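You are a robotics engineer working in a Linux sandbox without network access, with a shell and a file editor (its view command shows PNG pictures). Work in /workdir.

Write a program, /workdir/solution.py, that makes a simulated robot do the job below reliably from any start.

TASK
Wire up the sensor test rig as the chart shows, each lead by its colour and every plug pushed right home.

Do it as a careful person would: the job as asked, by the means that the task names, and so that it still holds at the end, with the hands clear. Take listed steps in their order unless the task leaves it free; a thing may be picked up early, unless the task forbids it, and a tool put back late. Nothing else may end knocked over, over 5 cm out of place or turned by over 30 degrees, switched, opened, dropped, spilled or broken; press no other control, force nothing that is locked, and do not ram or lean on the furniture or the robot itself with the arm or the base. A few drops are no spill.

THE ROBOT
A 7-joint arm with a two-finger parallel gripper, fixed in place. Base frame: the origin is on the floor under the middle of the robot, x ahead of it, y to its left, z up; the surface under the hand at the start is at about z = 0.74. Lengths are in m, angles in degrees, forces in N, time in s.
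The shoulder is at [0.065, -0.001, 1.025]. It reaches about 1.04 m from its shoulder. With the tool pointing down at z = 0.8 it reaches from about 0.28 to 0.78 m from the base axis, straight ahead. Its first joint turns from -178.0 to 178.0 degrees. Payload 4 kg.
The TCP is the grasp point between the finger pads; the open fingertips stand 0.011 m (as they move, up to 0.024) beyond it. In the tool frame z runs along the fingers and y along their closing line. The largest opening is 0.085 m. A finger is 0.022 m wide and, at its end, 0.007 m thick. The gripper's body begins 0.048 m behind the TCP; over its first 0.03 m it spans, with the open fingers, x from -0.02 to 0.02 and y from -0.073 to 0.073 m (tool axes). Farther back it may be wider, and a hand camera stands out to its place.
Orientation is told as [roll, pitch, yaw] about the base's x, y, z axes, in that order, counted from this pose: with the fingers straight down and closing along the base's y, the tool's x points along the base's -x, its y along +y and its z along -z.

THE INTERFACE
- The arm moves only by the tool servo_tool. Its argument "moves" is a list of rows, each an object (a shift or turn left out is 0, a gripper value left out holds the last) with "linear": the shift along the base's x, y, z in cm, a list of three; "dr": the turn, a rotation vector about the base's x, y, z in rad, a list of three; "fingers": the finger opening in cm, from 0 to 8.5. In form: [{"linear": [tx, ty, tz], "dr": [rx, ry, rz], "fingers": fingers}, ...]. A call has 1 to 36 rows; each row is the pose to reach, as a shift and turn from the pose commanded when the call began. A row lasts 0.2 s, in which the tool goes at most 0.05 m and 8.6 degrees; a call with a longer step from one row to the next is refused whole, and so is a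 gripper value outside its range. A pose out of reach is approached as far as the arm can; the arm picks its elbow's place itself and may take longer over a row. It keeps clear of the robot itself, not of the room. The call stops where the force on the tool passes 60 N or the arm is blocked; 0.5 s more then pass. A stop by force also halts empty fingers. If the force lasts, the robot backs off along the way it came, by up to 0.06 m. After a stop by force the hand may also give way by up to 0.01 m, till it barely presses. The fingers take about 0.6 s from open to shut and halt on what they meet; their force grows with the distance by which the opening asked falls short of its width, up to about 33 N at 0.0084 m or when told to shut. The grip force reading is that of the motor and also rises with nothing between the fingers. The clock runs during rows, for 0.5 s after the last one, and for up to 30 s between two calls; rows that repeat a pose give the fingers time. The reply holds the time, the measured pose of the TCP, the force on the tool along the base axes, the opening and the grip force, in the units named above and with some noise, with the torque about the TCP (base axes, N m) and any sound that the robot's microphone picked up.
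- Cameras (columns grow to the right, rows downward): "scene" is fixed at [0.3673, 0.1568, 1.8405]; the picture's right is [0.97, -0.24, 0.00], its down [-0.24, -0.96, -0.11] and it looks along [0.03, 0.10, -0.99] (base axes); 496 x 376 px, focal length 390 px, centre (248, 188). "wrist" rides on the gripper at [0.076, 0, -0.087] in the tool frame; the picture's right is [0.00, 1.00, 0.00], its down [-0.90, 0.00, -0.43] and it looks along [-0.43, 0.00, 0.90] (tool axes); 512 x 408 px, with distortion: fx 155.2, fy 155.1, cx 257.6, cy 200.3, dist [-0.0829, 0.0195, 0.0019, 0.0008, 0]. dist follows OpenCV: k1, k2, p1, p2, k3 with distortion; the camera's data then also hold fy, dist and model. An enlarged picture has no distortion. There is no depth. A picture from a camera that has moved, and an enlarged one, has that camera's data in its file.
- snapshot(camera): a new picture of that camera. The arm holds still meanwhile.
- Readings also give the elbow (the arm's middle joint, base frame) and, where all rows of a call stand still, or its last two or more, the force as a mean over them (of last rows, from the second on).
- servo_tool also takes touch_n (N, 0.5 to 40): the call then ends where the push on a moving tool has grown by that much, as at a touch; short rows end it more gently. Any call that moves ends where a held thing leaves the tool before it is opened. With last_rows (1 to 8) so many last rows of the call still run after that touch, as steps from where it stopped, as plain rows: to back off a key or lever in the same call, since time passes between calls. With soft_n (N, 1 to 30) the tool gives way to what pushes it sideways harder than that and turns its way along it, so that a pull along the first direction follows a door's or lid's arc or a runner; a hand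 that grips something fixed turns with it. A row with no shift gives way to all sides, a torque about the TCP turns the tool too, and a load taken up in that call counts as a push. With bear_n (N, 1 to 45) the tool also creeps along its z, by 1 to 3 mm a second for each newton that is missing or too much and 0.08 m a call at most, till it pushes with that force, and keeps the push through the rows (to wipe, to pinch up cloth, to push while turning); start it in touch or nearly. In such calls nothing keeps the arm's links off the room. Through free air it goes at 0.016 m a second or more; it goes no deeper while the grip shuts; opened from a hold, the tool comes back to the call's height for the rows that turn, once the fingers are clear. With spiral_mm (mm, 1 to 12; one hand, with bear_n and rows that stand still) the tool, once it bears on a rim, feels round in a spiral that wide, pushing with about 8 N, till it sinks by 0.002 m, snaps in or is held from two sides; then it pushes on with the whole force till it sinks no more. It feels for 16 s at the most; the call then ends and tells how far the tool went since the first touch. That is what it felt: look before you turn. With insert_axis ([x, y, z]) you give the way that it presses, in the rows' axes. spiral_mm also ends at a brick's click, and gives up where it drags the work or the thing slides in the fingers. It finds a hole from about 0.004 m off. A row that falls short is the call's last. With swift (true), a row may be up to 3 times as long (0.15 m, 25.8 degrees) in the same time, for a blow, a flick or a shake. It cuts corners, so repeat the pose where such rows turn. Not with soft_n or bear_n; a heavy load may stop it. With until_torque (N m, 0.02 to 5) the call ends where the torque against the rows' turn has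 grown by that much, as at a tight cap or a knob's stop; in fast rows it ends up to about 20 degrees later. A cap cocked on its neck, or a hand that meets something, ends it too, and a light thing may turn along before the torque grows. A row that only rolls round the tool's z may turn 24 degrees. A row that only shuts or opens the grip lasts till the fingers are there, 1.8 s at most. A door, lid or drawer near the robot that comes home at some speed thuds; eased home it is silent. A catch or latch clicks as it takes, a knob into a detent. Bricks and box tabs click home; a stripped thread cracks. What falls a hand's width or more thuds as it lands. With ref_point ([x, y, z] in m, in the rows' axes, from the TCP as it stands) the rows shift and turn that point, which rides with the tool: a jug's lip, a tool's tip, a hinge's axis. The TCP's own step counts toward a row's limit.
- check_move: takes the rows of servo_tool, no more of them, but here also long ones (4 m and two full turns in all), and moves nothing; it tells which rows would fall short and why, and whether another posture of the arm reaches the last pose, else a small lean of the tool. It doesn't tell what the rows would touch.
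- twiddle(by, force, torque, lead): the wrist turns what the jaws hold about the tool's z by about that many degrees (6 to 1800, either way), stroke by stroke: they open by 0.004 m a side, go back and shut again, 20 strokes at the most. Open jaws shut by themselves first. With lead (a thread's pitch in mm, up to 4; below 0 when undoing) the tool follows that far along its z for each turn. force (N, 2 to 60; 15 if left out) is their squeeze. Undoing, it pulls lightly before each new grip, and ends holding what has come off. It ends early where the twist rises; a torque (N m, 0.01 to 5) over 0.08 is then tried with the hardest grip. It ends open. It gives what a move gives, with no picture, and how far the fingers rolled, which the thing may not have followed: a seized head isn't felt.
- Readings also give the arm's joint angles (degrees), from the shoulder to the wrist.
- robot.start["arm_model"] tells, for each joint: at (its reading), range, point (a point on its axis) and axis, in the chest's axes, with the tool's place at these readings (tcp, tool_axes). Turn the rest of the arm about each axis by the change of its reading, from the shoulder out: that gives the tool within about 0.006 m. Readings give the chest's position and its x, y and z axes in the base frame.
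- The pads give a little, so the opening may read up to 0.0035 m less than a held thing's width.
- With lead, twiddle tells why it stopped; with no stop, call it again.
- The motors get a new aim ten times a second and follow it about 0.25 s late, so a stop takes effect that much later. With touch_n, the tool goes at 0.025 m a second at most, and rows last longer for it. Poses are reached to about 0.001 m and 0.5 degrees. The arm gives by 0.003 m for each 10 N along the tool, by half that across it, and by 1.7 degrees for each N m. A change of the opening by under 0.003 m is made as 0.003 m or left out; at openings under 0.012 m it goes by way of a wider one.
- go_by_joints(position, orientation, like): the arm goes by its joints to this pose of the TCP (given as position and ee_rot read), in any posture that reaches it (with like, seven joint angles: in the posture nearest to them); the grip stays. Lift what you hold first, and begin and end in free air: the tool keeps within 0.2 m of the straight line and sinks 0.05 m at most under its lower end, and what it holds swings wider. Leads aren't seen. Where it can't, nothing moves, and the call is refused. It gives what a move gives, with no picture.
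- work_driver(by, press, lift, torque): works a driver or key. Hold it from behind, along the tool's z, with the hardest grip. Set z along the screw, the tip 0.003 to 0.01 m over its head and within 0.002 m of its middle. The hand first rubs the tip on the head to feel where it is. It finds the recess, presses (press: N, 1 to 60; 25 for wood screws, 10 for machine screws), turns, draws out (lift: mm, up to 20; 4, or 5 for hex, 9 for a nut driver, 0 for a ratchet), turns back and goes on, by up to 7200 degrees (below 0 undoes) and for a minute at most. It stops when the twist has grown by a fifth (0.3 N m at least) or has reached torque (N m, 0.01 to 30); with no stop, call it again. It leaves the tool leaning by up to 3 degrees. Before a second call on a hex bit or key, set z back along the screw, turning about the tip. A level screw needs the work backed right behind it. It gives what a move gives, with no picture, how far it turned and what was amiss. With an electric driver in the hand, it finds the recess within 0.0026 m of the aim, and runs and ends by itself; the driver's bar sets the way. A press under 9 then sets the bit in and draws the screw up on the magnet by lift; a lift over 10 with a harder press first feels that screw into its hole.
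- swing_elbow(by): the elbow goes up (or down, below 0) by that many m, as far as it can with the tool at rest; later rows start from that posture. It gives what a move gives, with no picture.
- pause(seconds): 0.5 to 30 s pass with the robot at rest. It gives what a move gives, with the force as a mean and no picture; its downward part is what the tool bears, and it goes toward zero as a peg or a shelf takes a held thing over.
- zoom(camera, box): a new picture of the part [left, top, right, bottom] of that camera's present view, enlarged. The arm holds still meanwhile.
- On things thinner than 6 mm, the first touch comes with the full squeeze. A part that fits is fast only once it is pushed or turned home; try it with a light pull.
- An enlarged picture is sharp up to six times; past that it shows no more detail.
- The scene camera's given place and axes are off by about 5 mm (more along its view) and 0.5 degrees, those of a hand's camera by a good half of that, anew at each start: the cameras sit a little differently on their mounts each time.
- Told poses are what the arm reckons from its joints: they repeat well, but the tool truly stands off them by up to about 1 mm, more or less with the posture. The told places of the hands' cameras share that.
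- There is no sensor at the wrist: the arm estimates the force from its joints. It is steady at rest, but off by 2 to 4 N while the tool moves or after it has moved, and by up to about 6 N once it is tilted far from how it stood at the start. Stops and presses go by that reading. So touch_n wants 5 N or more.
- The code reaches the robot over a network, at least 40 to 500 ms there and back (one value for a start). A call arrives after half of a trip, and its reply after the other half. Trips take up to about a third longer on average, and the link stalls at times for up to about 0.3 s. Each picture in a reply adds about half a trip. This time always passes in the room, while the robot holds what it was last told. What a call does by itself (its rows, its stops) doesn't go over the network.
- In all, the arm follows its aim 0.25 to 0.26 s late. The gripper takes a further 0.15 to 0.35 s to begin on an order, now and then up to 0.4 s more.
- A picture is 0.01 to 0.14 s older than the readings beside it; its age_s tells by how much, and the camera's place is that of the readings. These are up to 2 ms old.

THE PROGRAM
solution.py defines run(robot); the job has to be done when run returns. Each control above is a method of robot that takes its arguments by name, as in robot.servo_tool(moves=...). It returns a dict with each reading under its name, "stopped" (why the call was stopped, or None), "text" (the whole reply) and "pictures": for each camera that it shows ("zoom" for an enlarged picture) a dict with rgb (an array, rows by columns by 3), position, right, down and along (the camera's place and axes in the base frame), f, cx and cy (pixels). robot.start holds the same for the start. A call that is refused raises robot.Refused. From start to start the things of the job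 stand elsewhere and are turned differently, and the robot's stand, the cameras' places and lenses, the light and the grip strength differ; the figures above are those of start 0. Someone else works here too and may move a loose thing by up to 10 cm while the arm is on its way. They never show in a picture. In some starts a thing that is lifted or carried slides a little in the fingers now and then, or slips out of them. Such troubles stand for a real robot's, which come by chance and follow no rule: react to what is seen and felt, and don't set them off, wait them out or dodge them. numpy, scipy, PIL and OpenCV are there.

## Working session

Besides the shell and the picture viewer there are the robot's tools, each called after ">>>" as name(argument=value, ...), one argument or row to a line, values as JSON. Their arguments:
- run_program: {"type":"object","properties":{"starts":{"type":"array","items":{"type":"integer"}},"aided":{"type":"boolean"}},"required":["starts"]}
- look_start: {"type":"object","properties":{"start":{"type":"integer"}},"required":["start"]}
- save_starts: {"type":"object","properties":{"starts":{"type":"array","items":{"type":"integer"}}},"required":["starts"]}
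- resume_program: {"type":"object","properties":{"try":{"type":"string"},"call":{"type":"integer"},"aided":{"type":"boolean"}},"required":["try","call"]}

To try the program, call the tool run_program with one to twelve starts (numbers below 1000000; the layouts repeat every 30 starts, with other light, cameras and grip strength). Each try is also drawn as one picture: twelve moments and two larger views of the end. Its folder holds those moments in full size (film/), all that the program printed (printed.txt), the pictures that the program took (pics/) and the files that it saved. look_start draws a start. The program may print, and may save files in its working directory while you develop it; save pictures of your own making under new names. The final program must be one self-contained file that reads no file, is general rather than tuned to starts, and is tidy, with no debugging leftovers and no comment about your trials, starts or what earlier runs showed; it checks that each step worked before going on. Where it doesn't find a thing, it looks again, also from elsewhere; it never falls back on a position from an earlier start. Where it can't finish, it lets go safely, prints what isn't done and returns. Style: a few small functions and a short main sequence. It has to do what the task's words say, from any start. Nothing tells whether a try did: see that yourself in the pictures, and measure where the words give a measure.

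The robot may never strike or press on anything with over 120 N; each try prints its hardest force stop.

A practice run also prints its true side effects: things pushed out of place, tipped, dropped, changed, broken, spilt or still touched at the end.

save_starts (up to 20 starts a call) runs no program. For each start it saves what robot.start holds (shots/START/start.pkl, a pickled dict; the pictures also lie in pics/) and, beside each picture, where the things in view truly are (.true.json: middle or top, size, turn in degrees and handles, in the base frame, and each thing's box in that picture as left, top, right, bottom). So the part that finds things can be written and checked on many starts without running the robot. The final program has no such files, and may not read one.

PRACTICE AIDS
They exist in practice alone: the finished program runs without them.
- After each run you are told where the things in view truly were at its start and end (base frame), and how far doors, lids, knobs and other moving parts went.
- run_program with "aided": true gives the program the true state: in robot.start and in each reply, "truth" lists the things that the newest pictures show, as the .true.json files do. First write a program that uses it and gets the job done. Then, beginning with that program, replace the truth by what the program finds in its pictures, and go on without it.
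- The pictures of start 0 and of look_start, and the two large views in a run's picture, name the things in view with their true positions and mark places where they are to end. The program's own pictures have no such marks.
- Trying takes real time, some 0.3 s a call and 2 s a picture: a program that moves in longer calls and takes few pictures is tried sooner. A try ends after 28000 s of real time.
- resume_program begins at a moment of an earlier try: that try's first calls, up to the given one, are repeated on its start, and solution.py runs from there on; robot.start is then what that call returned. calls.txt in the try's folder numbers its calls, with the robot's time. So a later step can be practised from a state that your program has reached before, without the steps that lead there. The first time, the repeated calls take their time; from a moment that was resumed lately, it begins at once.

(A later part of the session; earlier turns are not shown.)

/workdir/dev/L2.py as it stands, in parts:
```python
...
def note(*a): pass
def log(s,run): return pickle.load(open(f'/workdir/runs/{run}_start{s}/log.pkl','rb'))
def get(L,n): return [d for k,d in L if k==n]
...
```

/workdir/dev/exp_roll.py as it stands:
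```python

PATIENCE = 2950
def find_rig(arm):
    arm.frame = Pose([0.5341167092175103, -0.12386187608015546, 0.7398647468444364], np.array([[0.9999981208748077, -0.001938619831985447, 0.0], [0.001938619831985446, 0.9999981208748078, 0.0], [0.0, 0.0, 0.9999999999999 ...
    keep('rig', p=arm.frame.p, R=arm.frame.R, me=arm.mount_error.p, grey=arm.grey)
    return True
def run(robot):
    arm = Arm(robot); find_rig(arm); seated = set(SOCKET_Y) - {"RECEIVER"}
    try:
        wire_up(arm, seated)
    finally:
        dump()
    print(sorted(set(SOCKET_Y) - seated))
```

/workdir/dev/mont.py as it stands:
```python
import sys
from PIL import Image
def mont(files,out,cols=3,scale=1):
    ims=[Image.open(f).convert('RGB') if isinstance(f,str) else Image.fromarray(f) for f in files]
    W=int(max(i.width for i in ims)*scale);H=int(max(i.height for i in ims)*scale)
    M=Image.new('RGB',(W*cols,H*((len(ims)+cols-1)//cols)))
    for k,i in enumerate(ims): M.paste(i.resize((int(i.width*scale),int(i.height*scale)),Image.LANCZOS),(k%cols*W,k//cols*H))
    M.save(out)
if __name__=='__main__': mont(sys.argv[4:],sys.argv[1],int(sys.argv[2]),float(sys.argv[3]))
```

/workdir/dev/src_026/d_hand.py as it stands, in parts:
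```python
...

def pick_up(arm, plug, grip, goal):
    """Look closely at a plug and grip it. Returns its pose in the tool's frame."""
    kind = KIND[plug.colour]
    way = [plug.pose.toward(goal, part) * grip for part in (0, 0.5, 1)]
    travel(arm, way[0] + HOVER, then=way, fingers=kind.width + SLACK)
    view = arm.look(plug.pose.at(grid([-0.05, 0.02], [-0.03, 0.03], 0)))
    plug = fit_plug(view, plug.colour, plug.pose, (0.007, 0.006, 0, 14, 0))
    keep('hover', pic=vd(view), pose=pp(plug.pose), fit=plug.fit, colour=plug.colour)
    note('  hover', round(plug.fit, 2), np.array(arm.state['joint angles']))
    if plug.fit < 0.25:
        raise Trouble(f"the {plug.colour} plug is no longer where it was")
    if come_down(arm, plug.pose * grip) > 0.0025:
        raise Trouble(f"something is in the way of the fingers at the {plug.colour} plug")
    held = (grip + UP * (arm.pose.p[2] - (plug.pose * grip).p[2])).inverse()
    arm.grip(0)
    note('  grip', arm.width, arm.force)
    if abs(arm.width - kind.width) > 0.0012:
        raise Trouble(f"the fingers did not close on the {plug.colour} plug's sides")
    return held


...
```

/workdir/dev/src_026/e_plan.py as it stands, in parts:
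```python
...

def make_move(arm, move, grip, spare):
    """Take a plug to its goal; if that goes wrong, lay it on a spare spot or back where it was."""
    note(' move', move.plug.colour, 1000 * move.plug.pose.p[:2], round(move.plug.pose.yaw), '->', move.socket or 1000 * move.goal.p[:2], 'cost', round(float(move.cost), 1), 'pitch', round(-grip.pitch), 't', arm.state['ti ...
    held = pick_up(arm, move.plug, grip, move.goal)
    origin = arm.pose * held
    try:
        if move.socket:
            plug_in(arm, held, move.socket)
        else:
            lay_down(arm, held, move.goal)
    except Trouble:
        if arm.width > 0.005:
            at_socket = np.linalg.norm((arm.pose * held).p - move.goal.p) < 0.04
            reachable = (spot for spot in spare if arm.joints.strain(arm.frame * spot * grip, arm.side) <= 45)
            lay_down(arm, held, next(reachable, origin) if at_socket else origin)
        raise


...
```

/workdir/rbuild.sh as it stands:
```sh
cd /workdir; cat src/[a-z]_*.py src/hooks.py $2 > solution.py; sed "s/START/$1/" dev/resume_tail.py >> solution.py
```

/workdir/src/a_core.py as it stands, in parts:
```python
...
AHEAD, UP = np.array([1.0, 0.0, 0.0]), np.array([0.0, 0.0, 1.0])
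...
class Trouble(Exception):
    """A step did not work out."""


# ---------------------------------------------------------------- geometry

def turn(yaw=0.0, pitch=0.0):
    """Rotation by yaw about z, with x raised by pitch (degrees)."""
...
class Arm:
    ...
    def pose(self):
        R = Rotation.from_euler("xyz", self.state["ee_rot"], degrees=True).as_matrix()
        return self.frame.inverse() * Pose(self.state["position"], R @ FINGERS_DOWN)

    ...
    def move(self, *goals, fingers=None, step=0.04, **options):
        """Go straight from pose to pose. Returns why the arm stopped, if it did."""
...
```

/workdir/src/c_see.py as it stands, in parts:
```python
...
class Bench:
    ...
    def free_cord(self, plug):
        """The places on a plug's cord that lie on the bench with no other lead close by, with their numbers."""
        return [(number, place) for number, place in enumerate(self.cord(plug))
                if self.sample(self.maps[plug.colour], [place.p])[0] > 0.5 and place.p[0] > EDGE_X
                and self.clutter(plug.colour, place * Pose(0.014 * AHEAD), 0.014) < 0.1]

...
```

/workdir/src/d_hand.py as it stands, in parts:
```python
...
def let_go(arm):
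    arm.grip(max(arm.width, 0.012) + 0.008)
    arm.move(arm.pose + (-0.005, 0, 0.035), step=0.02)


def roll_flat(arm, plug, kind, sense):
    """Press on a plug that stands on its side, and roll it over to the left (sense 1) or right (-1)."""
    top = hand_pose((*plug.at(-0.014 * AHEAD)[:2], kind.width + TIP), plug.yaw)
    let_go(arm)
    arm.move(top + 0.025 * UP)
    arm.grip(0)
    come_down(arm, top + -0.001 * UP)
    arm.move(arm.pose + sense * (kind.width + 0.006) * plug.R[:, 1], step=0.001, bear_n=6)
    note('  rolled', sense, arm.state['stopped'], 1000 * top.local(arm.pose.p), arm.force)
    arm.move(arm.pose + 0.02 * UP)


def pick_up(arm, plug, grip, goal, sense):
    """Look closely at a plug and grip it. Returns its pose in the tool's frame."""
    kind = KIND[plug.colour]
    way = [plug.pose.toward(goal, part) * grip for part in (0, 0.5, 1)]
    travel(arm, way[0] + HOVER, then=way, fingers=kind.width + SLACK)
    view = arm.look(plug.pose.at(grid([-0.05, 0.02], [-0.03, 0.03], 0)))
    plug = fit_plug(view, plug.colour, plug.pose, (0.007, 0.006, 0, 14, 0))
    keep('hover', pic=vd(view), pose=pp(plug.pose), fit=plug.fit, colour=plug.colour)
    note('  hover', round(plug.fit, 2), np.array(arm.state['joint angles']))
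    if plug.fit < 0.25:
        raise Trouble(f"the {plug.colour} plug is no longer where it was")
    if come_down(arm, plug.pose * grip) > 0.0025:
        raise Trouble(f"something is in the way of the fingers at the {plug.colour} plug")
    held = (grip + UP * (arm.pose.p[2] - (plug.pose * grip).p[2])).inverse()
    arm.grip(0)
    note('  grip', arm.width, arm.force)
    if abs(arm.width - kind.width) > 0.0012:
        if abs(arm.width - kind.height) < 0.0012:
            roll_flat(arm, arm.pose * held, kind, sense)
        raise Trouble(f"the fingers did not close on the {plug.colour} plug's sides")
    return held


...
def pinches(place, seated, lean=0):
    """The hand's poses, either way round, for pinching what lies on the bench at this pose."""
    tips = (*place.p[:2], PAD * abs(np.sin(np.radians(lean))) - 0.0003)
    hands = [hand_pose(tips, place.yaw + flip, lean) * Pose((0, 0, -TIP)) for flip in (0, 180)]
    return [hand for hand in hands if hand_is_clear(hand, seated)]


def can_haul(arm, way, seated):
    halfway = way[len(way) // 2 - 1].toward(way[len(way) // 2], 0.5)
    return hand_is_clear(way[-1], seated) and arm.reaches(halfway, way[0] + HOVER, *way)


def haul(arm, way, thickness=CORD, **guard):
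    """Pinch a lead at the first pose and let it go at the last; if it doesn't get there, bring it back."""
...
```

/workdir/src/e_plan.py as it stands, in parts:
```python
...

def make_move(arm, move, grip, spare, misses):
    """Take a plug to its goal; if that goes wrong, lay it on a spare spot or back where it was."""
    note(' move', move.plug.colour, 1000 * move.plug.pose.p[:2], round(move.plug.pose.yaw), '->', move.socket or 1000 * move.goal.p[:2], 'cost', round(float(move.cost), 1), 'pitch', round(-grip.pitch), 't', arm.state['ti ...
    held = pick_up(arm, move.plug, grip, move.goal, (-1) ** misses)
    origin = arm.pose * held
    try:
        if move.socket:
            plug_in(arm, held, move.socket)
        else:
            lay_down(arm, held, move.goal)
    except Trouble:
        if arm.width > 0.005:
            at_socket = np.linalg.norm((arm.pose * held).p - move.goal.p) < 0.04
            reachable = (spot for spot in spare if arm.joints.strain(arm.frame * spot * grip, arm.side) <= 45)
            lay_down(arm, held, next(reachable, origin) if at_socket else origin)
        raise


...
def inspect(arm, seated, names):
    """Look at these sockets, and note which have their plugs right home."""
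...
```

```bash
cd /workdir; cat src/b_rig.py src/c_see.py src/hooks.py dev/resume_tail.py dev/res.sh dev/show.sh
```

```text
# ---------------------------------------------------------------- finding the rig

# What shows where from above, with a weight: the battery, radio, receiver and scanner, and the board's front edge.
MARKS = [("teal", 0.037, -0.325, 6), ("teal", -0.05, -0.325, -2), ("teal", 0.125, -0.325, -2),
         ("teal", 0.037, -0.41, -2), ("white", 0.035, -0.16, 2), ("white", 0.03, -0.238, 2), ("dark", 0.035, 0.18, 2),
         *(("wood", x, y, weight) for y in np.linspace(-0.35, 0.31, 14)
           for x, weight in ((-0.004, 0.7), (-0.025, -0.5)))]


def match_rig(view, middle, reach, yaws, cell):
    """Slide the rig's coloured parts over a plan view. Returns the best pose and how well it fits."""
    steps = np.arange(-reach - 0.45, reach + 0.45, cell)
    low, top = (view.sample(grid(middle[0] + steps, middle[1] + steps, z), border=cv2.BORDER_CONSTANT)
                for z in (0.009, 0.068))
    core = slice(len(steps) // 4, -len(steps) // 4)
    grey = bench_grey(low[core, core])
    red, blue, light = tints(top, grey)
    maps = {"teal": ramp(-red, 0.25, 0.5) * ramp(abs(blue), 0.35, 0.2),
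            "white": ramp(light, 0.15, 0.4), "dark": ramp(-light, 0.3, 0.6) * top.any(-1)}
    maps = {name: cv2.blur(image, (int(0.05 / cell) | 1,) * 2) for name, image in maps.items()}
    red, blue, _ = tints(low, grey)
    maps["wood"] = cv2.GaussianBlur(ramp(red, 0.03, 0.2) * ramp(red, 0.7, 0.5) * ramp(-blue, 0.08, 0.35), (0, 0), 0.8)
    border, best = int(0.45 / cell), (Pose(), 0)
    size = len(steps) - 2 * border
    for yaw in yaws:
        total, R = np.zeros((size, size), np.float32), turn(yaw)
        for name, x, y, weight in MARKS:
            i, j = np.round(R[:2, :2] @ (x, y) / cell).astype(int) + border
            total += weight * maps[name][i:i + size, j:j + size]
        i, j = np.unravel_index(total.argmax(), total.shape)
        if total[i, j] > best[1]:
            best = Pose((middle[0] + steps[i + border], middle[1] + steps[j + border], 0), R), total[i, j]
    return best


def find_socket(view, socket, kind, reach):
    """Where a dark hole with a light rim shows in the plane of the front near a socket, or None."""
    cell = 0.00012
    ring = np.arange(-70, 71) * cell
    y, z = np.meshgrid(ring, ring, indexing="ij")
    out_y, out_z = abs(y) - kind.hole[0] / 2, abs(z) - kind.hole[1] / 2
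    out = np.hypot(y, z) - kind.hole[0] / 2 if kind is JACK else np.maximum(out_y, out_z)
    rim, inner = np.exp(-((out - 0.0004) / 0.0004) ** 2), np.exp(-((out + 0.0005) / 0.0004) ** 2)
    steps = np.arange(-70 - int(reach / cell), 71 + int(reach / cell)) * cell
    front = view.sample(socket.at(grid(0, steps, steps)), log_light(view.rgb.min(-1), 0.6))
    upright, sides = out_y > out_z, []
    for part in (upright & (y > 0), upright & (y < 0), ~upright & (z > 0), ~upright & (z < 0)):
        kernel = rim * part / (rim * part).sum() - inner * part / (inner * part).sum()
        sides.append(cv2.matchTemplate(front, kernel.astype(np.float32), cv2.TM_CCORR))
    sides = np.sort(sides, axis=0)
    score = (sides[0] + 2 * sides[1] + sides[2]) / 4
    i, j = np.unravel_index(score.argmax(), score.shape)
    return socket.at((0, steps[70 + i], steps[70 + j])) if score[i, j] > 0.12 else None


def fit_rig(rig, views, reach):
    """The rig's pose from the sockets that the front views show, and how many of them agree."""
    sights = []
    for view, names in views:
        for name in names:
            point = find_socket(view, rig * socket_pose(name), KIND[COLOUR_AT[name]], reach)
            if point is not None:
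                sights.append((socket_pose(name).p, view.camera.p, unit(point - view.camera.p)))
    if len(sights) < 4:
        return rig, 0

    def misses(change):
        moved = rig * Pose(change[:3] / 1000, turn(change[3]))
        return 1000 * np.ravel([np.cross(moved.at(socket) - eye, ray) for socket, eye, ray in sights])

    fit = least_squares(misses, np.zeros(4), loss="soft_l1", f_scale=0.3)
    agreed = np.sum(np.linalg.norm(fit.fun.reshape(-1, 3), axis=1) < 1.5)
    return rig * Pose(fit.x[:3] / 1000, turn(fit.x[3])), agreed


def front_view(arm, names):
    """Look at the sockets of these names, which lie close enough to show between the open fingers."""
    ys = [SOCKET_Y[name] for name in names]
    return look_from(arm, hand_pose((-0.05, np.mean(ys), 0.125), pitch=12),
                     grid([-0.03, 0], [min(ys) - 0.025, max(ys) + 0.025], [0.035, 0.06]))


def calibrate(arm):
    """Learn how the hand's camera sits, from the open fingers' edges, and the bench's grey behind them."""
    edges = [((PAD, 0.0435, 0.0071), (PAD, 0.048, 0.0071), (0, 0, 1)),
             ((0.007, 0.0425, 0.0107), (-0.007, 0.0425, 0.0107), (0, -1, 0)),
             ((-PAD, 0.0425, 0.005), (-PAD, 0.0425, -0.013), (0, -1, 0))]
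    inside, outside = (np.vstack([(np.linspace(a, b, 10) + gap * np.array(normal)) * (1, side, 1)
                                  for a, b, normal in edges for side in (1, -1)]) for gap in (-3e-4, 3e-4))
    poses = [hand_pose((-0.16, y, 0.10), pitch=-10) for y in (-0.2, 0.05, 0.3)]
    views = [look_from(arm, pose, pose.at(grid([-0.015, 0.015], [-0.055, 0.055], 0.011))) for pose in poses]
    lights = [cv2.GaussianBlur(np.sqrt(view.rgb.astype(np.float32).mean(-1)), (0, 0), 1) for view in views]

    def score(shifts):
        def brightness(points):
            return np.array([view.sample(arm.hand_in(view).at(points) - (shifts @ view.camera.R.T)[:, None], light)
                             for view, light in zip(views, lights)])

        return np.minimum(brightness(outside) - brightness(inside), 3).mean((0, 2))

    shift, _ = maximise(score, (0.008, 0.008, 0.011), rounds=12)
    note('calib', 1000 * shift, _)
    arm.mount_error = arm.mount_error * Pose(shift)
    arm.grey = bench_grey(views[1].rgb)


def close_in(arm, scene):
    """Set the arm's frame to the rig's: roughly from the scene, then from above, then by the sockets."""
    rig, fit = match_rig(View(scene, arm.frame), (0.45, 0), 0.6, np.arange(-120, 120, 1.5), 0.004)
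    note('scene', fit)
    if fit < 8:
        return False
    arm.frame *= rig
    above = look_from(arm, hand_pose((-0.14, 0, 0.24), pitch=10))
    rig, fit = match_rig(above, (0, 0), 0.06, np.arange(-7, 7, 0.4), 0.002)
    note('wrist', fit)
    if fit < 9:
        return False
    arm.frame *= rig
    calibrate(arm)
    for groups in (GROUPS, GROUPS[::-1]):
        views, rig = [(front_view(arm, names), names) for names in groups], Pose()
        for reach in (0.019, 0.008, 0.003):
            rig, agreed = fit_rig(rig, views, reach)
        arm.frame *= rig
        note('first' if groups is GROUPS else 'rig', arm.frame.p * 1000, arm.frame.yaw, agreed)
    keep('rig', p=arm.frame.p, R=arm.frame.R, me=arm.mount_error.p, grey=arm.grey)
    return agreed >= 8


def find_rig(arm):
    """Whether the rig is found; after a failure, swing the arm out of the scene camera's way and look again."""
    for bearing in (None, -60, 45, 0):
        with suppress(Trouble, arm.robot.Refused):
            if bearing is not None:
                arm.move(Pose((*arm.pose.p[:2], 0.34), arm.pose.R))
                arm.frame = Pose((0, 0, BENCH_Z))
                arm.go(turn(bearing) @ (0.35, 0, 0.34), arm.side)
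            if close_in(arm, arm.robot.snapshot(camera="scene")["pictures"]["scene"]):
                return True
    return False


# ---------------------------------------------------------------- finding plugs

Plug = namedtuple("Plug", "colour pose fit")


def likeness(view, colour):
    """How much each pixel has a lead's colour; for white, which has none, how light it is."""
    if colour == "white":
        return 2 * log_light((view.rgb * view.grey.mean() / view.grey).min(-1))
    red, blue, _ = tints(cv2.GaussianBlur(view.rgb, (0, 0), 0.7), view.grey)
    tint = (red + 1j * blue) / complex(*TINTS[colour])
    return (ramp(abs(tint), 0.25, 0.7) * ramp(abs(np.angle(tint)), 0.4, 0.2)).astype(np.float32)


def lead_maps(view, points, cell):
    """For each colour, where its lead shows on a plane of points that lie a cell apart."""
    maps = {colour: view.sample(points, likeness(view, colour)) for colour in CHART}
    brightest = view.sample(points, log_light((view.rgb * view.grey.mean() / view.grey).max(-1)))
    ground = cv2.medianBlur((40 * brightest).astype(np.uint8), int(0.045 / cell) | 1) / np.float32(40)
    maps["white"] = ramp(maps["white"] / 2 - ground, 0.1, 0.26) * (points[..., 0] > EDGE_X)
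    return maps


def plug_shape(kind):
    """Points on and round a plug and its cord, with weights that add up to 1 where one lies."""
    half, side = kind.length / 2, kind.width / 2
    parts = [(1.0, np.linspace(1.5e-3 - half, half - 1.5e-3, 8), np.linspace(1e-3 - side, side - 1e-3, 5)),
             (0.4, -half - np.linspace(0.002, 0.022, 6), [-0.0007, 0.0007]),
             (-0.5, np.linspace(-half, half, 5), [-side - 0.005, -side - 0.003, side + 0.003, side + 0.005]),
             (-0.3, -half - np.linspace(0.004, 0.012, 3), [-0.007, -0.0055, 0.0055, 0.007]),
             (-0.15, half + np.linspace(0.003, 0.009, 3), [-0.004, 0, 0.004]),
             (-0.3, half + kind.nose + np.linspace(0.004, 0.012, 3), [-0.001, 0.001])]
    points = [grid(xs, ys, 0).reshape(-1, 3) for _, xs, ys in parts]
    weights = [np.full(len(block), part[0] / len(block) / 1.4) for part, block in zip(parts, points)]
    return np.vstack(points), np.concatenate(weights)


class Bench:
    """A plan of the leads on the bench, put together from views from above."""
    CELL = 0.001
    XS, YS = np.arange(-0.36, 0.12, CELL), np.arange(-0.66, WALL_Y, CELL)

    def __init__(self, views, seated):
        points = grid(self.XS, self.YS, 0.005)
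        x, y = points[..., 0], points[..., 1]
        off_board = (x < -0.005) | (y < BOARD_Y[0] - 0.01) | (y > BOARD_Y[1] + 0.01)
        fars = [np.where(off_board & view.shows(points), np.linalg.norm(points - view.camera.p, axis=-1), np.inf)
                for view in views]
        nearest = np.minimum(np.min(fars, axis=0), 9)
        self.maps, wide = ({colour: np.zeros(x.shape, np.float32) for colour in CHART} for _ in range(2))
        for view, far in zip(views, fars):
            for colour, image in lead_maps(view, points, self.CELL).items():
                self.maps[colour] = np.where(far == nearest, image, self.maps[colour])
                wide[colour] = np.maximum(wide[colour], image * (far < nearest + 0.012))
        for name in seated:  # a hanging cord shows out of its place, and may be lost where two views meet
            wide[COLOUR_AT[name]][(x > -0.085) & (x < 0) & (abs(y - SOCKET_Y[name]) < 0.0025)] = 1
        self.others = {colour: np.max([wide[c] for c in CHART if c != colour], axis=0) for colour in CHART}

    def sample(self, image, points):
        cells = (np.asarray(points)[..., 1::-1] - (self.YS[0], self.XS[0])) / self.CELL
        flat = cv2.remap(image, cells.reshape(len(cells), -1, 2).astype(np.float32), None, cv2.INTER_LINEAR)
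        return flat.reshape(cells.shape[:-1])

    def plugs(self, colour, seated):
        """The places, best first, where a plug's shape shows in this colour, but for those in sockets."""
        kind, image = KIND[colour], self.maps[colour]
        i, j = np.nonzero(cv2.blur(image, (7, 7)) > 0.7)
        middles = np.column_stack([self.XS[i], self.YS[j], 0 * i + kind.height / 2])[::1 + len(i) // 5000]
        for name in seated.intersection(CHART[colour]):
            middles = middles[(middles[:, 0] < -0.035) | (abs(middles[:, 1] - SOCKET_Y[name]) > 0.035)]
        if not len(middles):
            return []
        shape, weights = plug_shape(kind)
        yaws, found = np.arange(-180, 180, 5), []
        fits = np.array([self.sample(image, middles[:, None] + shape @ turn(yaw).T) @ weights for yaw in yaws])
        while fits.max() > 0.4 and len(found) < 2:
            k, n = np.unravel_index(fits.argmax(), fits.shape)
            middle = Pose(middles[n], turn(yaws[k]))
            found.append(Plug(colour, middle * Pose(AHEAD * kind.length / 2), fits[k, n]))
            fits[:, (abs(middle.local(middles)) < (0.03, 0.011, 1)).all(1)] = 0
        return found

    def cord(self, plug):
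        """Poses along a plug's cord up to its middle, each facing the way to the plug."""
        poses = [plug.pose * Pose((-KIND[plug.colour].length - 0.004, 0, 0))]
        bends, strip = np.linspace(-24, 24, 17), grid(-np.linspace(0.003, 0.018, 6), [-0.0015, 0, 0.0015], 0)
        image = np.maximum(self.maps[plug.colour], 0.3 * self.others[plug.colour])
        while len(poses) < 36:
            ways = [poses[-1] * Pose(R=turn(bend)) for bend in bends]
            seen = self.sample(image, [way.at(strip) for way in ways]).mean((1, 2)) - 0.002 * abs(bends)
            poses.append(ways[seen.argmax()] * Pose((-0.006, 0, 0)))
            if seen.max() < 0.15:
                break
        return poses

    def free_cord(self, plug):
        """The places on a plug's cord that lie on the bench with no other lead close by, with their numbers."""
        return [(number, place) for number, place in enumerate(self.cord(plug))
                if self.sample(self.maps[plug.colour], [place.p])[0] > 0.5 and place.p[0] > EDGE_X
                and self.clutter(plug.colour, place * Pose(0.014 * AHEAD), 0.014) < 0.1]

    def lying_on(self, plugs):
        """The colours that show where the cord of these plugs should: leads that lie across it."""
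        stretch = grid(np.arange(0, 0.006, 0.001), 0, 0)
        points = np.array([pose.at(stretch) for plug in plugs for pose in self.cord(plug)])
        hidden = (self.sample(self.maps[plugs[0].colour], points) < 0.4) & (points[..., 0] > EDGE_X)
        return {colour for colour in CHART if np.sum(hidden & (self.sample(self.maps[colour], points) > 0.6)) >= 2}

    def clutter(self, colour, pose, half_width=0.018):
        """The area (cm2) of other leads on and beside a plug that lies at this pose."""
        patch = grid(np.arange(-0.028, 0, 0.002), np.arange(-half_width, half_width + 1e-4, 0.002), 0)
        return 0.04 * self.sample(self.others[colour], pose.at(patch)).sum()


def survey(arm, stations, seated):
    views = [look_from(arm, hand_pose((-0.065, y, 0.215), pitch=-4), grid([-0.32, 0.07], [y - 0.18, y + 0.18], 0))
             for y in sorted(stations, reverse=bool(arm.pose.p[1] > 0))]
    keep('survey', pics=[vd(v) for v in views])
    return Bench(views, seated)


def outline(kind, eye, held):
    """Points on a plug's outline as an eye sees it, and their outward normals, in the plug's frame."""
    half = np.array([kind.length, kind.width, kind.height]) / 2 - kind.rounding
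    points, normals = [], []
    for axis in range(1 if held else 0, 3):  # the pads hide a held plug's long edges
        along = np.eye(3)[axis]
        for signs in ((1, 1), (1, -1), (-1, 1), (-1, -1)):
            corner = np.insert(signs, axis, 0)
            for part in np.linspace(-1, 1, (9, 9, 3)[axis]):
                point = (corner + part * along) * half - (kind.length / 2, 0, 0)
                normal = unit(np.cross(along, eye - point))
                normal *= np.sign(normal @ corner)
                behind_boot = axis == 1 and corner[0] < 0 and abs(point[1]) < 0.0042
                if (normal * corner > -0.01).all() and not behind_boot:
                    points.append(point + kind.rounding * normal)
                    normals.append(normal)
    for back, radius in ((0.0055, 0.003), (0.007, 0.0029), (0.0085, 0.0027)):
        point = -(kind.length + back) * AHEAD
        for sign in (1, -1):
            normals.append(sign * unit(np.cross(AHEAD, eye - point)))
            points.append(point + radius * normals[-1])
    return np.array(points), np.array(normals)


def fit_plug(view, colour, guess, reach, held=False, weight=1):
    """Fit a plug's outline to a picture, within a reach from the guess in x, y, z, yaw and pitch."""
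    kind, image = KIND[colour], weight * likeness(view, colour)
    pivot = -AHEAD * kind.length / 2
    points, normals = outline(kind, guess.local(view.camera.p), held)
    ends = abs(normals[:, 1]) < 0.5
    weights = np.where(ends, 0.5 / ends.sum(), 0.5 / (~ends).sum())
    doubt = np.array([0.002, 0.002, 0.0015, 3, 4]) if held else np.inf
    pixels_per_m = view.picture["f"] / np.linalg.norm(guess.p - view.camera.p)
    best = np.zeros(5)
    for gap, scale in ((0.0009, 1.0), (0.0003, 0.25)):
        pairs = np.vstack([points - gap * normals, points + gap * normals]) - pivot
        smooth = cv2.GaussianBlur(image, (0, 0), 0.4 * gap * pixels_per_m)

        def score(changes):
            changes = changes + best
            R = Rotation.from_euler("ZY", changes[:, 3:] * (1, -1), degrees=True).as_matrix()
            values = view.sample(guess.at(pairs @ R.transpose(0, 2, 1) + (pivot + changes[:, :3])[:, None]), smooth)
            steps = np.tanh(1.5 * (values[:, :len(points)] - values[:, len(points):]))
            return steps @ weights - 0.02 * np.log1p(((changes / doubt) ** 2).sum(1))

        change, fit = maximise(score, scale * np.array(reach))
        best = best + change
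    return Plug(colour, guess * Pose(pivot + best[:3], turn(*best[3:])) * Pose(-pivot), fit)


def plug_in_socket(arm, name):
    """Look at a socket. Returns how far its plug stands out, or None if it has none."""
    colour, view = COLOUR_AT[name], front_view(arm, [name])
    light = cv2.GaussianBlur(view.rgb.max(-1), (0, 0), 0.7).astype(np.float32)
    coloured = light[likeness(view, colour) > 0.8]
    not_glow = ramp(light / np.percentile(coloured, 75), 0.15, 0.55) if colour != "white" and coloured.size else 1
    guess = socket_pose(name) + -0.003 * AHEAD
    plug = fit_plug(view, colour, guess, (0.006, 0.002, 0, 4, 0), weight=np.float32(not_glow))
    note('  seat', name, round(plug.fit, 2), 1000 * socket_pose(name).local(plug.pose.p))
    keep('seated', pic=vd(view), socket=name)
    return -plug.pose.p[0] if plug.fit > 0.58 else None


import pickle
LOG = []
def keep(name, **data):
    LOG.append((name, data))
def dump():
    pickle.dump(LOG, open('log.pkl', 'wb'))
def vd(view):
    return dict(view.picture)
def pp(pose):
    return (pose.p, pose.R)
def note(*a):
    with open('notes.txt', 'a') as f:
        print(*a, file=f)
def st(arm):
    return {k: v for k, v in arm.state.items() if k not in ('pictures', 'arm_model')}
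np.set_printoptions(precision=2, suppress=True, linewidth=170)

class Resumed:
    def __init__(self, robot):
        import glob
        self._r = robot
        st0 = dict(robot.start)
        s = pickle.load(open('/workdir/shots/START/start.pkl', 'rb'))
        self.start = {**s, **{k: v for k, v in st0.items() if k not in ('pictures', 'arm_model')}}
        if 'position' not in st0:
            self.start.update({k: v for k, v in robot.pause(seconds=0.5).items() if k != 'pictures'})
    def __getattr__(self, name):
        return getattr(self._r, name)
_run = run
def run(robot):
    _run(Resumed(robot))
# one line per try: counts of lifts, tugs, troubles
for d in /workdir/runs/$1_*; do n=$d/notes.txt; echo "$(basename $d) $(tail -1 $d/printed.txt | cut -c1-40) | hauls $(grep -c '^ haul' $n) tugs $(grep -c '^ tug' $n) moves $(grep -c '^ move' $n) | $(grep -E '^(calib|rig)' $n | awk '{printf "%s ", $NF}' | cut -c1-4,9-) z $(grep '^rig' $n | tr -d '[]' | awk '{print $4}') | $(grep TROUBLE $n | sed 's/ TROUBLE //' | sort | uniq -c | tr -s ' ' | tr '\n' ';')"; done
# compact story of a run
grep -E "^LEAD|^ move|^ haul|TROUBLE|^ tug|STOP|short|hauled stop" /workdir/runs/$1/notes.txt | sed 's/; the commanded pose is now the measured one//; s/\.[0-9]* */ /g; s/cost.*pitch/p/' | sed "s/stopped in row [0-9]*: the force on the tool changed.*got/TOUCH/" | cut -c1-110 | awk '/^LEAD/{printf "\n"} {printf "%s |", $0}' | uniq -c | tail -${2:-60}
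```

```bash
cd /workdir; python - <<'EOF'
import re
p='src/d_hand.py'; s=open(p).read()
a=s.index('def roll_flat'); b=s.index('def pick_up')
s=s[:a]+s[b:]
s=s.replace('def pick_up(arm, plug, grip, goal, sense):','def pick_up(arm, plug, grip, goal):')
s=s.replace('''    if abs(arm.width - kind.width) > 0.0012:
        if abs(arm.width - kind.height) < 0.0012:
            roll_flat(arm, arm.pose * held, kind, sense)
        raise Trouble(f"the fingers did not close on the {plug.colour} plug's sides")
''','''    if abs(arm.width - kind.width) > 0.0012:
        trouble = OnItsSide if abs(arm.width - kind.height) < 0.0012 else Trouble
        raise trouble(f"the fingers did not close on the {plug.colour} plug's sides")
''')
s=s.rstrip('\n')+'''


def dangle(arm, bench, plug, seated, sense):
    """Give a plug a quarter roll: let it hang from its cord, and lay it down to the left (1) or right (-1)."""
    steps = ((0, 0), (0, 0.06), (0, 0.125), (0, 0.1), (0.02, 0.075), (0.06, 0.035), (0.075, 0.003))
    places = sorted(bench.free_cord(plug), key=lambda option: abs(option[0] - 9))[:6]
    for side, (_, place) in product((sense, -sense), places):
        for start in pinches(place, seated):
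            way = [start + side * out * place.R[:, 1] + up * UP for out, up in steps]
            if can_haul(arm, way, seated):
                note(' dangle', plug.colour, side)
                return haul(arm, way, touch_n=9)
    raise Trouble(f"the {plug.colour} plug can't be laid flat")


'''
open(p,'w').write(s)
p='src/a_core.py'; s=open(p).read()
s=s.replace('''    """A step did not work out."""
''','''    """A step did not work out."""


class OnItsSide(Trouble):
    """The fingers found a plug as narrow as it is high."""
''')
open(p,'w').write(s)
p='src/e_plan.py'; s=open(p).read()
s=s.replace('def make_move(arm, move, grip, spare, misses):','def make_move(arm, move, grip, spare):')
s=s.replace('held = pick_up(arm, move.plug, grip, move.goal, (-1) ** misses)','held = pick_up(arm, move.plug, grip, move.goal)')
s=s.replace('''            make_move(arm, move, grip, spare, misses)
            inspect(arm, seated, [move.socket] if move.socket else [])
            return
''','''            try:
                make_move(arm, move, grip, spare)
            except OnItsSide:
                let_go(arm)
                return dangle(arm, bench, plug, seated, -1 if plug.pose.yaw < 0 else 1)
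            return inspect(arm, seated, [move.socket] if move.socket else [])
''')
open(p,'w').write(s)
EOF
cat runs/029_start40/notes.txt | cut -c1-150 | tail -30; cat dev/L2.py; cat dev/sv2.py; ls runs/029_start40 runs/029_start40/pics | tail -30
```

```text
  wipe 16.0 [-4.2   2.41  8.2 ]
  wipe 12.9 [-5.4  -0.99  3.9 ]
  wipe -0.1 [2.31 6.3  6.8 ]
  down None [-0.2  -0.73  0.27] [-0.4 -1.6  1.5]
GRAB 0.33 0.0091 [ -79.33 -202.26    4.25] -28 2335.7
TRIAL stretch 1
  way None [0.5 0.3 0.1] [-1.   1.5  0.9] 0.0088
  way None [-1.21 -0.74 -0.38] [-1.1  1.1 -0.8] 0.0088
  way None [ 0.84  0.52 -0.25] [1.6 0.5 1.3] 0.0088
  way None [ 0.44 -0.14  0.78] [-0.2  0.3  2.6] 0.0088
  way None [-1.03  0.17 -0.26] [-3.9  -0.49  0.2 ] 0.0088
  way None [ 0.29  0.09 -0.73] [-4.   -0.09 -0.6 ] 0.0088
  down None [-0.6  -0.68  0.57] [0.8 0.2 3. ]
GRAB 0.35 0.0091 [ -99.01 -238.17    4.25] -33 2415.9
TRIAL stretch -1
  way None [ 0.23  0.08 -0.27] [-0.4  1.6  0.8] 0.0091
  way None [-0.71  0.55  0.86] [-0.6  2.4  1.2] 0.0091
  way None [ 0.62 -0.75 -0.64] [-1.79  2.8   0.2 ] 0.0091
  way None [-0.96  0.29 -1.4 ] [-1.7  0.1 -1.5] 0.0088
  way None [ 0.62  0.18 -0.37] [2.  1.5 3.9] 0.0088
  way None [-0.83  0.65  0.07] [-0.49  2.9   4.1 ] 0.0088
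  down None [ 0.11 -0.26 -0.13] [ 0.4  1.  -0.8]
GRAB 0.34 0.0091 [-105.7  -245.81    4.25] -43 2474.6
TRIAL dangle 1
 haul [-173.6  -174.22] -59 -> [-109.31 -135.59] -59 t 2483.5
  down None [ 0.74 -0.68  3.14] [-2.19  2.6   4.4 ]
  cord 0.0029
  hauled None 0.0029 [-1.8 -0.9  4.9] [-108.38 -136.83   27.34]
  down None [-0.69 -0.33  0.17] [-0.5  0.2  1.7]
GRAB 0.49 0.016 [ -97.62 -220.11    4.25] -91 2568.1
import pickle,numpy as np,cv2,sys,glob,time
sys.path.insert(0,'/workdir/dev')
from mont import mont
for _f in sorted(glob.glob('/workdir/src/[a-z]_*.py')): exec(compile(open(_f).read(),_f,'exec'))
exec(open('/workdir/src/hooks.py').read())
def note(*a): pass
def log(s,run): return pickle.load(open(f'/workdir/runs/{run}_start{s}/log.pkl','rb'))
def get(L,n): return [d for k,d in L if k==n]
def ctx(L):
    r=get(L,'rig')[0]; return Pose(r['p'],r['R']),Pose(r['me']),r['grey']
def mosaic(views,cell=.0015):
    P=grid(np.arange(-.35,.05,cell),np.arange(-.5,.5,cell),.005); out=np.zeros(P.shape,np.uint8); near=np.full(P.shape[:2],9.)
    for v in views:
        far=np.linalg.norm(P-v.camera.p,axis=-1); b=(far<near)&v.shows(P); near[b]=far[b]; out[b]=v.sample(P)[b]
    return out[::-1,::-1].copy()
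COL=dict(blue=(0,80,255),yellow=(255,220,0),green=(0,200,0),white=(255,255,255),red=(255,0,0))
def mapim(B): return np.clip(sum(B.maps[c][...,None]*COL[c] for c in COL),0,255).astype(np.uint8)[:420,130:-130][::-1,::-1].copy()
exec(open('/workdir/dev/L2.py').read())
if __name__=='__main__':
    ims=[]
    for arg in sys.argv[2:]:
        s,_,ks=arg.partition(':')
        L=log(s,sys.argv[1]); rig,me,grey=ctx(L); S=get(L,'survey')
        for k in (eval('list(np.r_['+ks+'])') if ks else range(len(S))):
            im=mosaic([View(p,rig,me,grey) for p in S[k]['pics']],.0018); cv2.putText(im,f'{s}:{k%len(S)}',(4,200),0,.6,(255,255,255),2); ims.append(im)
    mont(ims,'/tmp/a.png',3 if len(ims)>4 else 2,1)
792_zoom.json
792_zoom.png
796_zoom.json
796_zoom.png
808_zoom.json
808_zoom.png
814_zoom.json
814_zoom.png
816_zoom.json
816_zoom.png
820_zoom.json
820_zoom.png
831_zoom.json
831_zoom.png
838_zoom.json
838_zoom.png
840_zoom.json
840_zoom.png
842_zoom.json
842_zoom.png
850_zoom.json
850_zoom.png
852_zoom.json
852_zoom.png
866_zoom.json
866_zoom.png
868_zoom.json
868_zoom.png
872_zoom.json
872_zoom.png
```

```bash
cd /workdir; sh rbuild.sh 40 dev/exp_roll.py; python -m pyflakes solution.py | head; python - <<'EOF'
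exec(open('/workdir/dev/L2.py').read())
ims=[]
L=log(40,'029'); H=get(L,'hover'); ims.append(np.asarray(H[-1]['pic']['rgb']))
L=log(40,'026'); H=[h for h in get(L,'hover') if h.get('colour') in('white','blue')]
for h in H[:5]: ims.append(np.asarray(h['pic']['rgb']))
mont(ims,'/tmp/a.png',3,1)
EOF
```

```text
python3.13: No module named pyflakes
```

View /tmp/a.png

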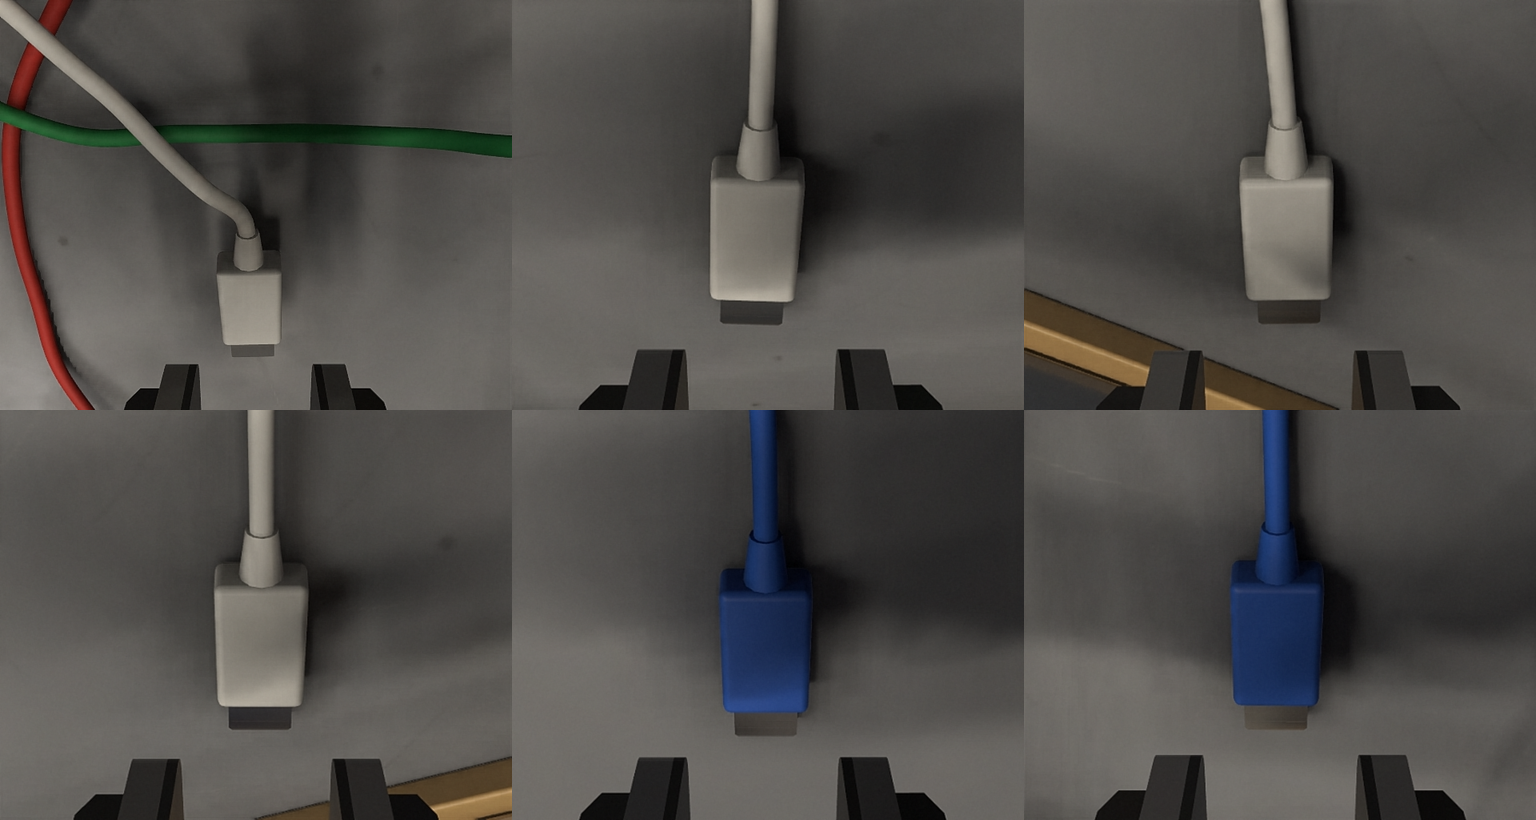

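>>> resume_program(
  try="026_start40",
  call=686,
  aided=true,
)

```text
start 40: the program ran to its end; ended at 2699 s after 147 calls; force stops 0; side effects: none; picture: runs/030_start40/film.png
truly, at the start (base frame, m): blue lead middle [0.376, -0.317, 0.743]; blue plug middle [0.486, -0.258, 0.744], turned -87.0 degrees; blue plug middle [0.492, -0.362, 0.744], turned -86.0 degrees; yellow lead middle [0.339, 0.126, 0.743]; yellow plug middle [0.403, 0.235, 0.746], turned -55.0 degrees; yellow plug middle [0.463, 0.15, 0.746], turned -55.0 degrees; green lead middle [0.373, -0.142, 0.744]; green plug middle [0.479, -0.075, 0.746], turned -82.0 degrees; green plug middle [0.495, -0.178, 0.746], turned -82.0 degrees; white lead middle [0.364, -0.056, 0.743]; white plug middle [0.486, -0.03, 0.744], turned -103.0 degrees; white plug middle [0.462, -0.132, 0.744], turned -103.0 degrees; red lead middle [0.263, -0.325, 0.743]; red plug middle [0.383, -0.289, 0.746], turned -97.0 degrees; red plug middle [0.368, -0.392, 0.745], turned -98.0 degrees
truly, at the end (base frame, m): blue lead middle [0.417, 0.056, 0.764]; blue plug middle [0.521, 0.155, 0.782], turned -90.0 degrees; blue plug middle [0.521, -0.045, 0.782], turned -90.0 degrees; yellow lead middle [0.413, -0.012, 0.761]; yellow plug middle [0.524, 0.055, 0.782], turned -90.0 degrees; yellow plug middle [0.524, -0.085, 0.782], turned -90.0 degrees; green lead middle [0.418, -0.207, 0.766]; green plug middle [0.524, -0.125, 0.782], turned -90.0 degrees; green plug middle [0.524, -0.285, 0.782], turned -90.0 degrees; white lead middle [0.33, -0.211, 0.754]; white plug middle [0.521, -0.165, 0.782], turned -90.0 degrees; red lead middle [0.425, -0.327, 0.76]; red plug middle [0.521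, -0.205, 0.781], turned -89.0 degrees; red plug middle [0.521, -0.45, 0.782], turned -91.0 degrees
['RECEIVER']
```

```bash
cd /workdir; cut -c1-170 runs/030_start40/notes.txt | grep -v '^above' | head -120; python dev/sv2.py 030 40:0:9
```

```text
loose [] w0.63(-77,-196,-25)
LEAD white False None
 move white [ -77.31 -195.92] -25 -> RECEIVER cost -9.8 pitch 15 t 2266.1
  hover 0.35 [ -40.6   35.     2.6  111.8  -18.5   20.  -145.8]
  down None [ 0.21 -0.09  0.31] [ 0.3 -1.   2.6]
  grip 0.0091 [-0.8  0.6  3.3]
 dangle white -1
 haul [-123.32 -176.54] -19 -> [-147.73 -247.45] -19 t 2278.6
  down None [-0.04  0.24  0.44] [-0.79  3.3   2.1 ]
  cord 0.0056
 TROUBLE the fingers did not close on the lead
loose [] w0.64(-78,-199,-25)
LEAD white False None
 move white [ -78.31 -198.92] -25 -> RECEIVER cost -9.8 pitch 15 t 2320.9
  hover 0.34 [ -40.8   35.2    3.1  111.6  -19.8   20.1 -144.3]
  down None [0.27 0.05 0.71] [-0.  -0.3  0.3]
  grip 0.0091 [0.7 0.7 2.8]
 dangle white -1
 haul [-129.18 -175.55] -25 -> [-160.87 -243.52] -25 t 2354.5
  down None [ 0.62 -0.34  0.54] [-0.5  1.4  0.7]
  cord 0.0024
  hauled None 0.0024 [-0.59  3.8   4.7 ] [-160.89 -243.03   27.44]
loose [] w0.65(-122,-265,-50)
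LEAD white False None
 move white [-122.   -264.72] -50 -> [ -45. -240.] cost 0.2 pitch 0 t 2410.6
  hover 0.31 [ -31.6   44.1   26.5   92.4  -24.    49.  -162.3]
  down None [-0.07  0.11 -0.36] [-0.7  0.6  0.7]
  grip 0.0096 [-1.89  3.8   0.9 ]
 dangle white -1
 haul [-179.86 -201.61] -56 -> [-242.03 -243.54] -56 t 2449.2
  down None [ 0.75 -0.19  0.64] [-0.3 -0.1  3.6]
  cord 0.0032
  hauled None 0.0032 [-0.6 -0.9  1.3] [-242.59 -242.97   25.74]
loose [] w0.65(-192,-296,-75)
LEAD white False None
 move white [-192.38 -295.52] -75 -> RECEIVER cost -9.8 pitch 15 t 2511.7
  hover 0.27 [ -20.9   42.1   46.2  112.9  -52.8   30.6 -154.3]
  down None [ 0.51 -0.09  0.61] [1.81 2.9  0.2 ]
  grip 0.0091 [2.  2.3 0.2]
 dangle white -1
 haul [-221.44 -214.86] -72 -> [-292.77 -238.04] -72 t 2545.7
  down None [-0.2  -0.05  0.64] [-3.1   0.21  1.8 ]
  cord 0.0024
  hauled None 0.0024 [1.31 4.4  2.7 ] [-292.58 -237.77   26.04]
loose ['USB 2', 'RECEIVER'] w0.48(-60,-32,-180)
  seat USB 2 0.9 [0.19 0.01 0.  ]
  seat RECEIVER 0.49 [0.2  0.67 0.  ]
loose ['USB 2', 'RECEIVER'] Traceback (most recent call last):
  File "/workdir/dev/sv2.py", line 8, in <module>
    im=mosaic([View(p,rig,me,grey) for p in S[k]['pics']],.0018); cv2.putText(im,f'{s}:{k%len(S)}',(4,200),0,.6,(255,255,255),2); ims.append(im)
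                                            ~^^^
IndexError: list index out of range
```

View /tmp/a.png

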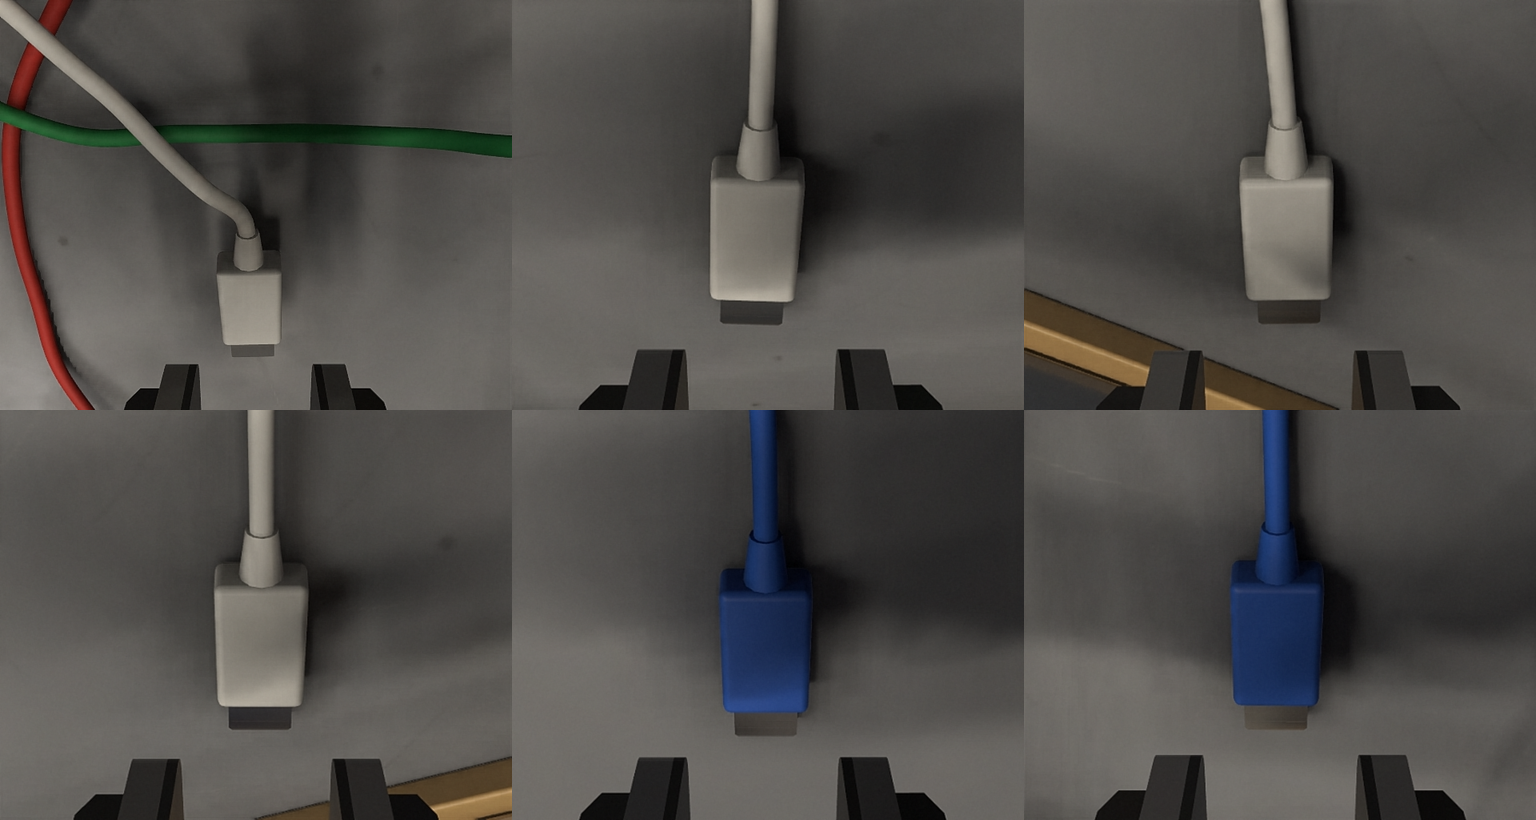

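```bash
cd /workdir; python dev/sv2.py 030 40; cp /tmp/a.png /tmp/b.png;  python - <<'EOF'
exec(open('/workdir/dev/L2.py').read())
L=log(40,'030'); H=get(L,'hover')
mont([np.asarray(h['pic']['rgb']) for h in H],'/tmp/a.png',4,.75)
EOF
```

```text
(no output)
```

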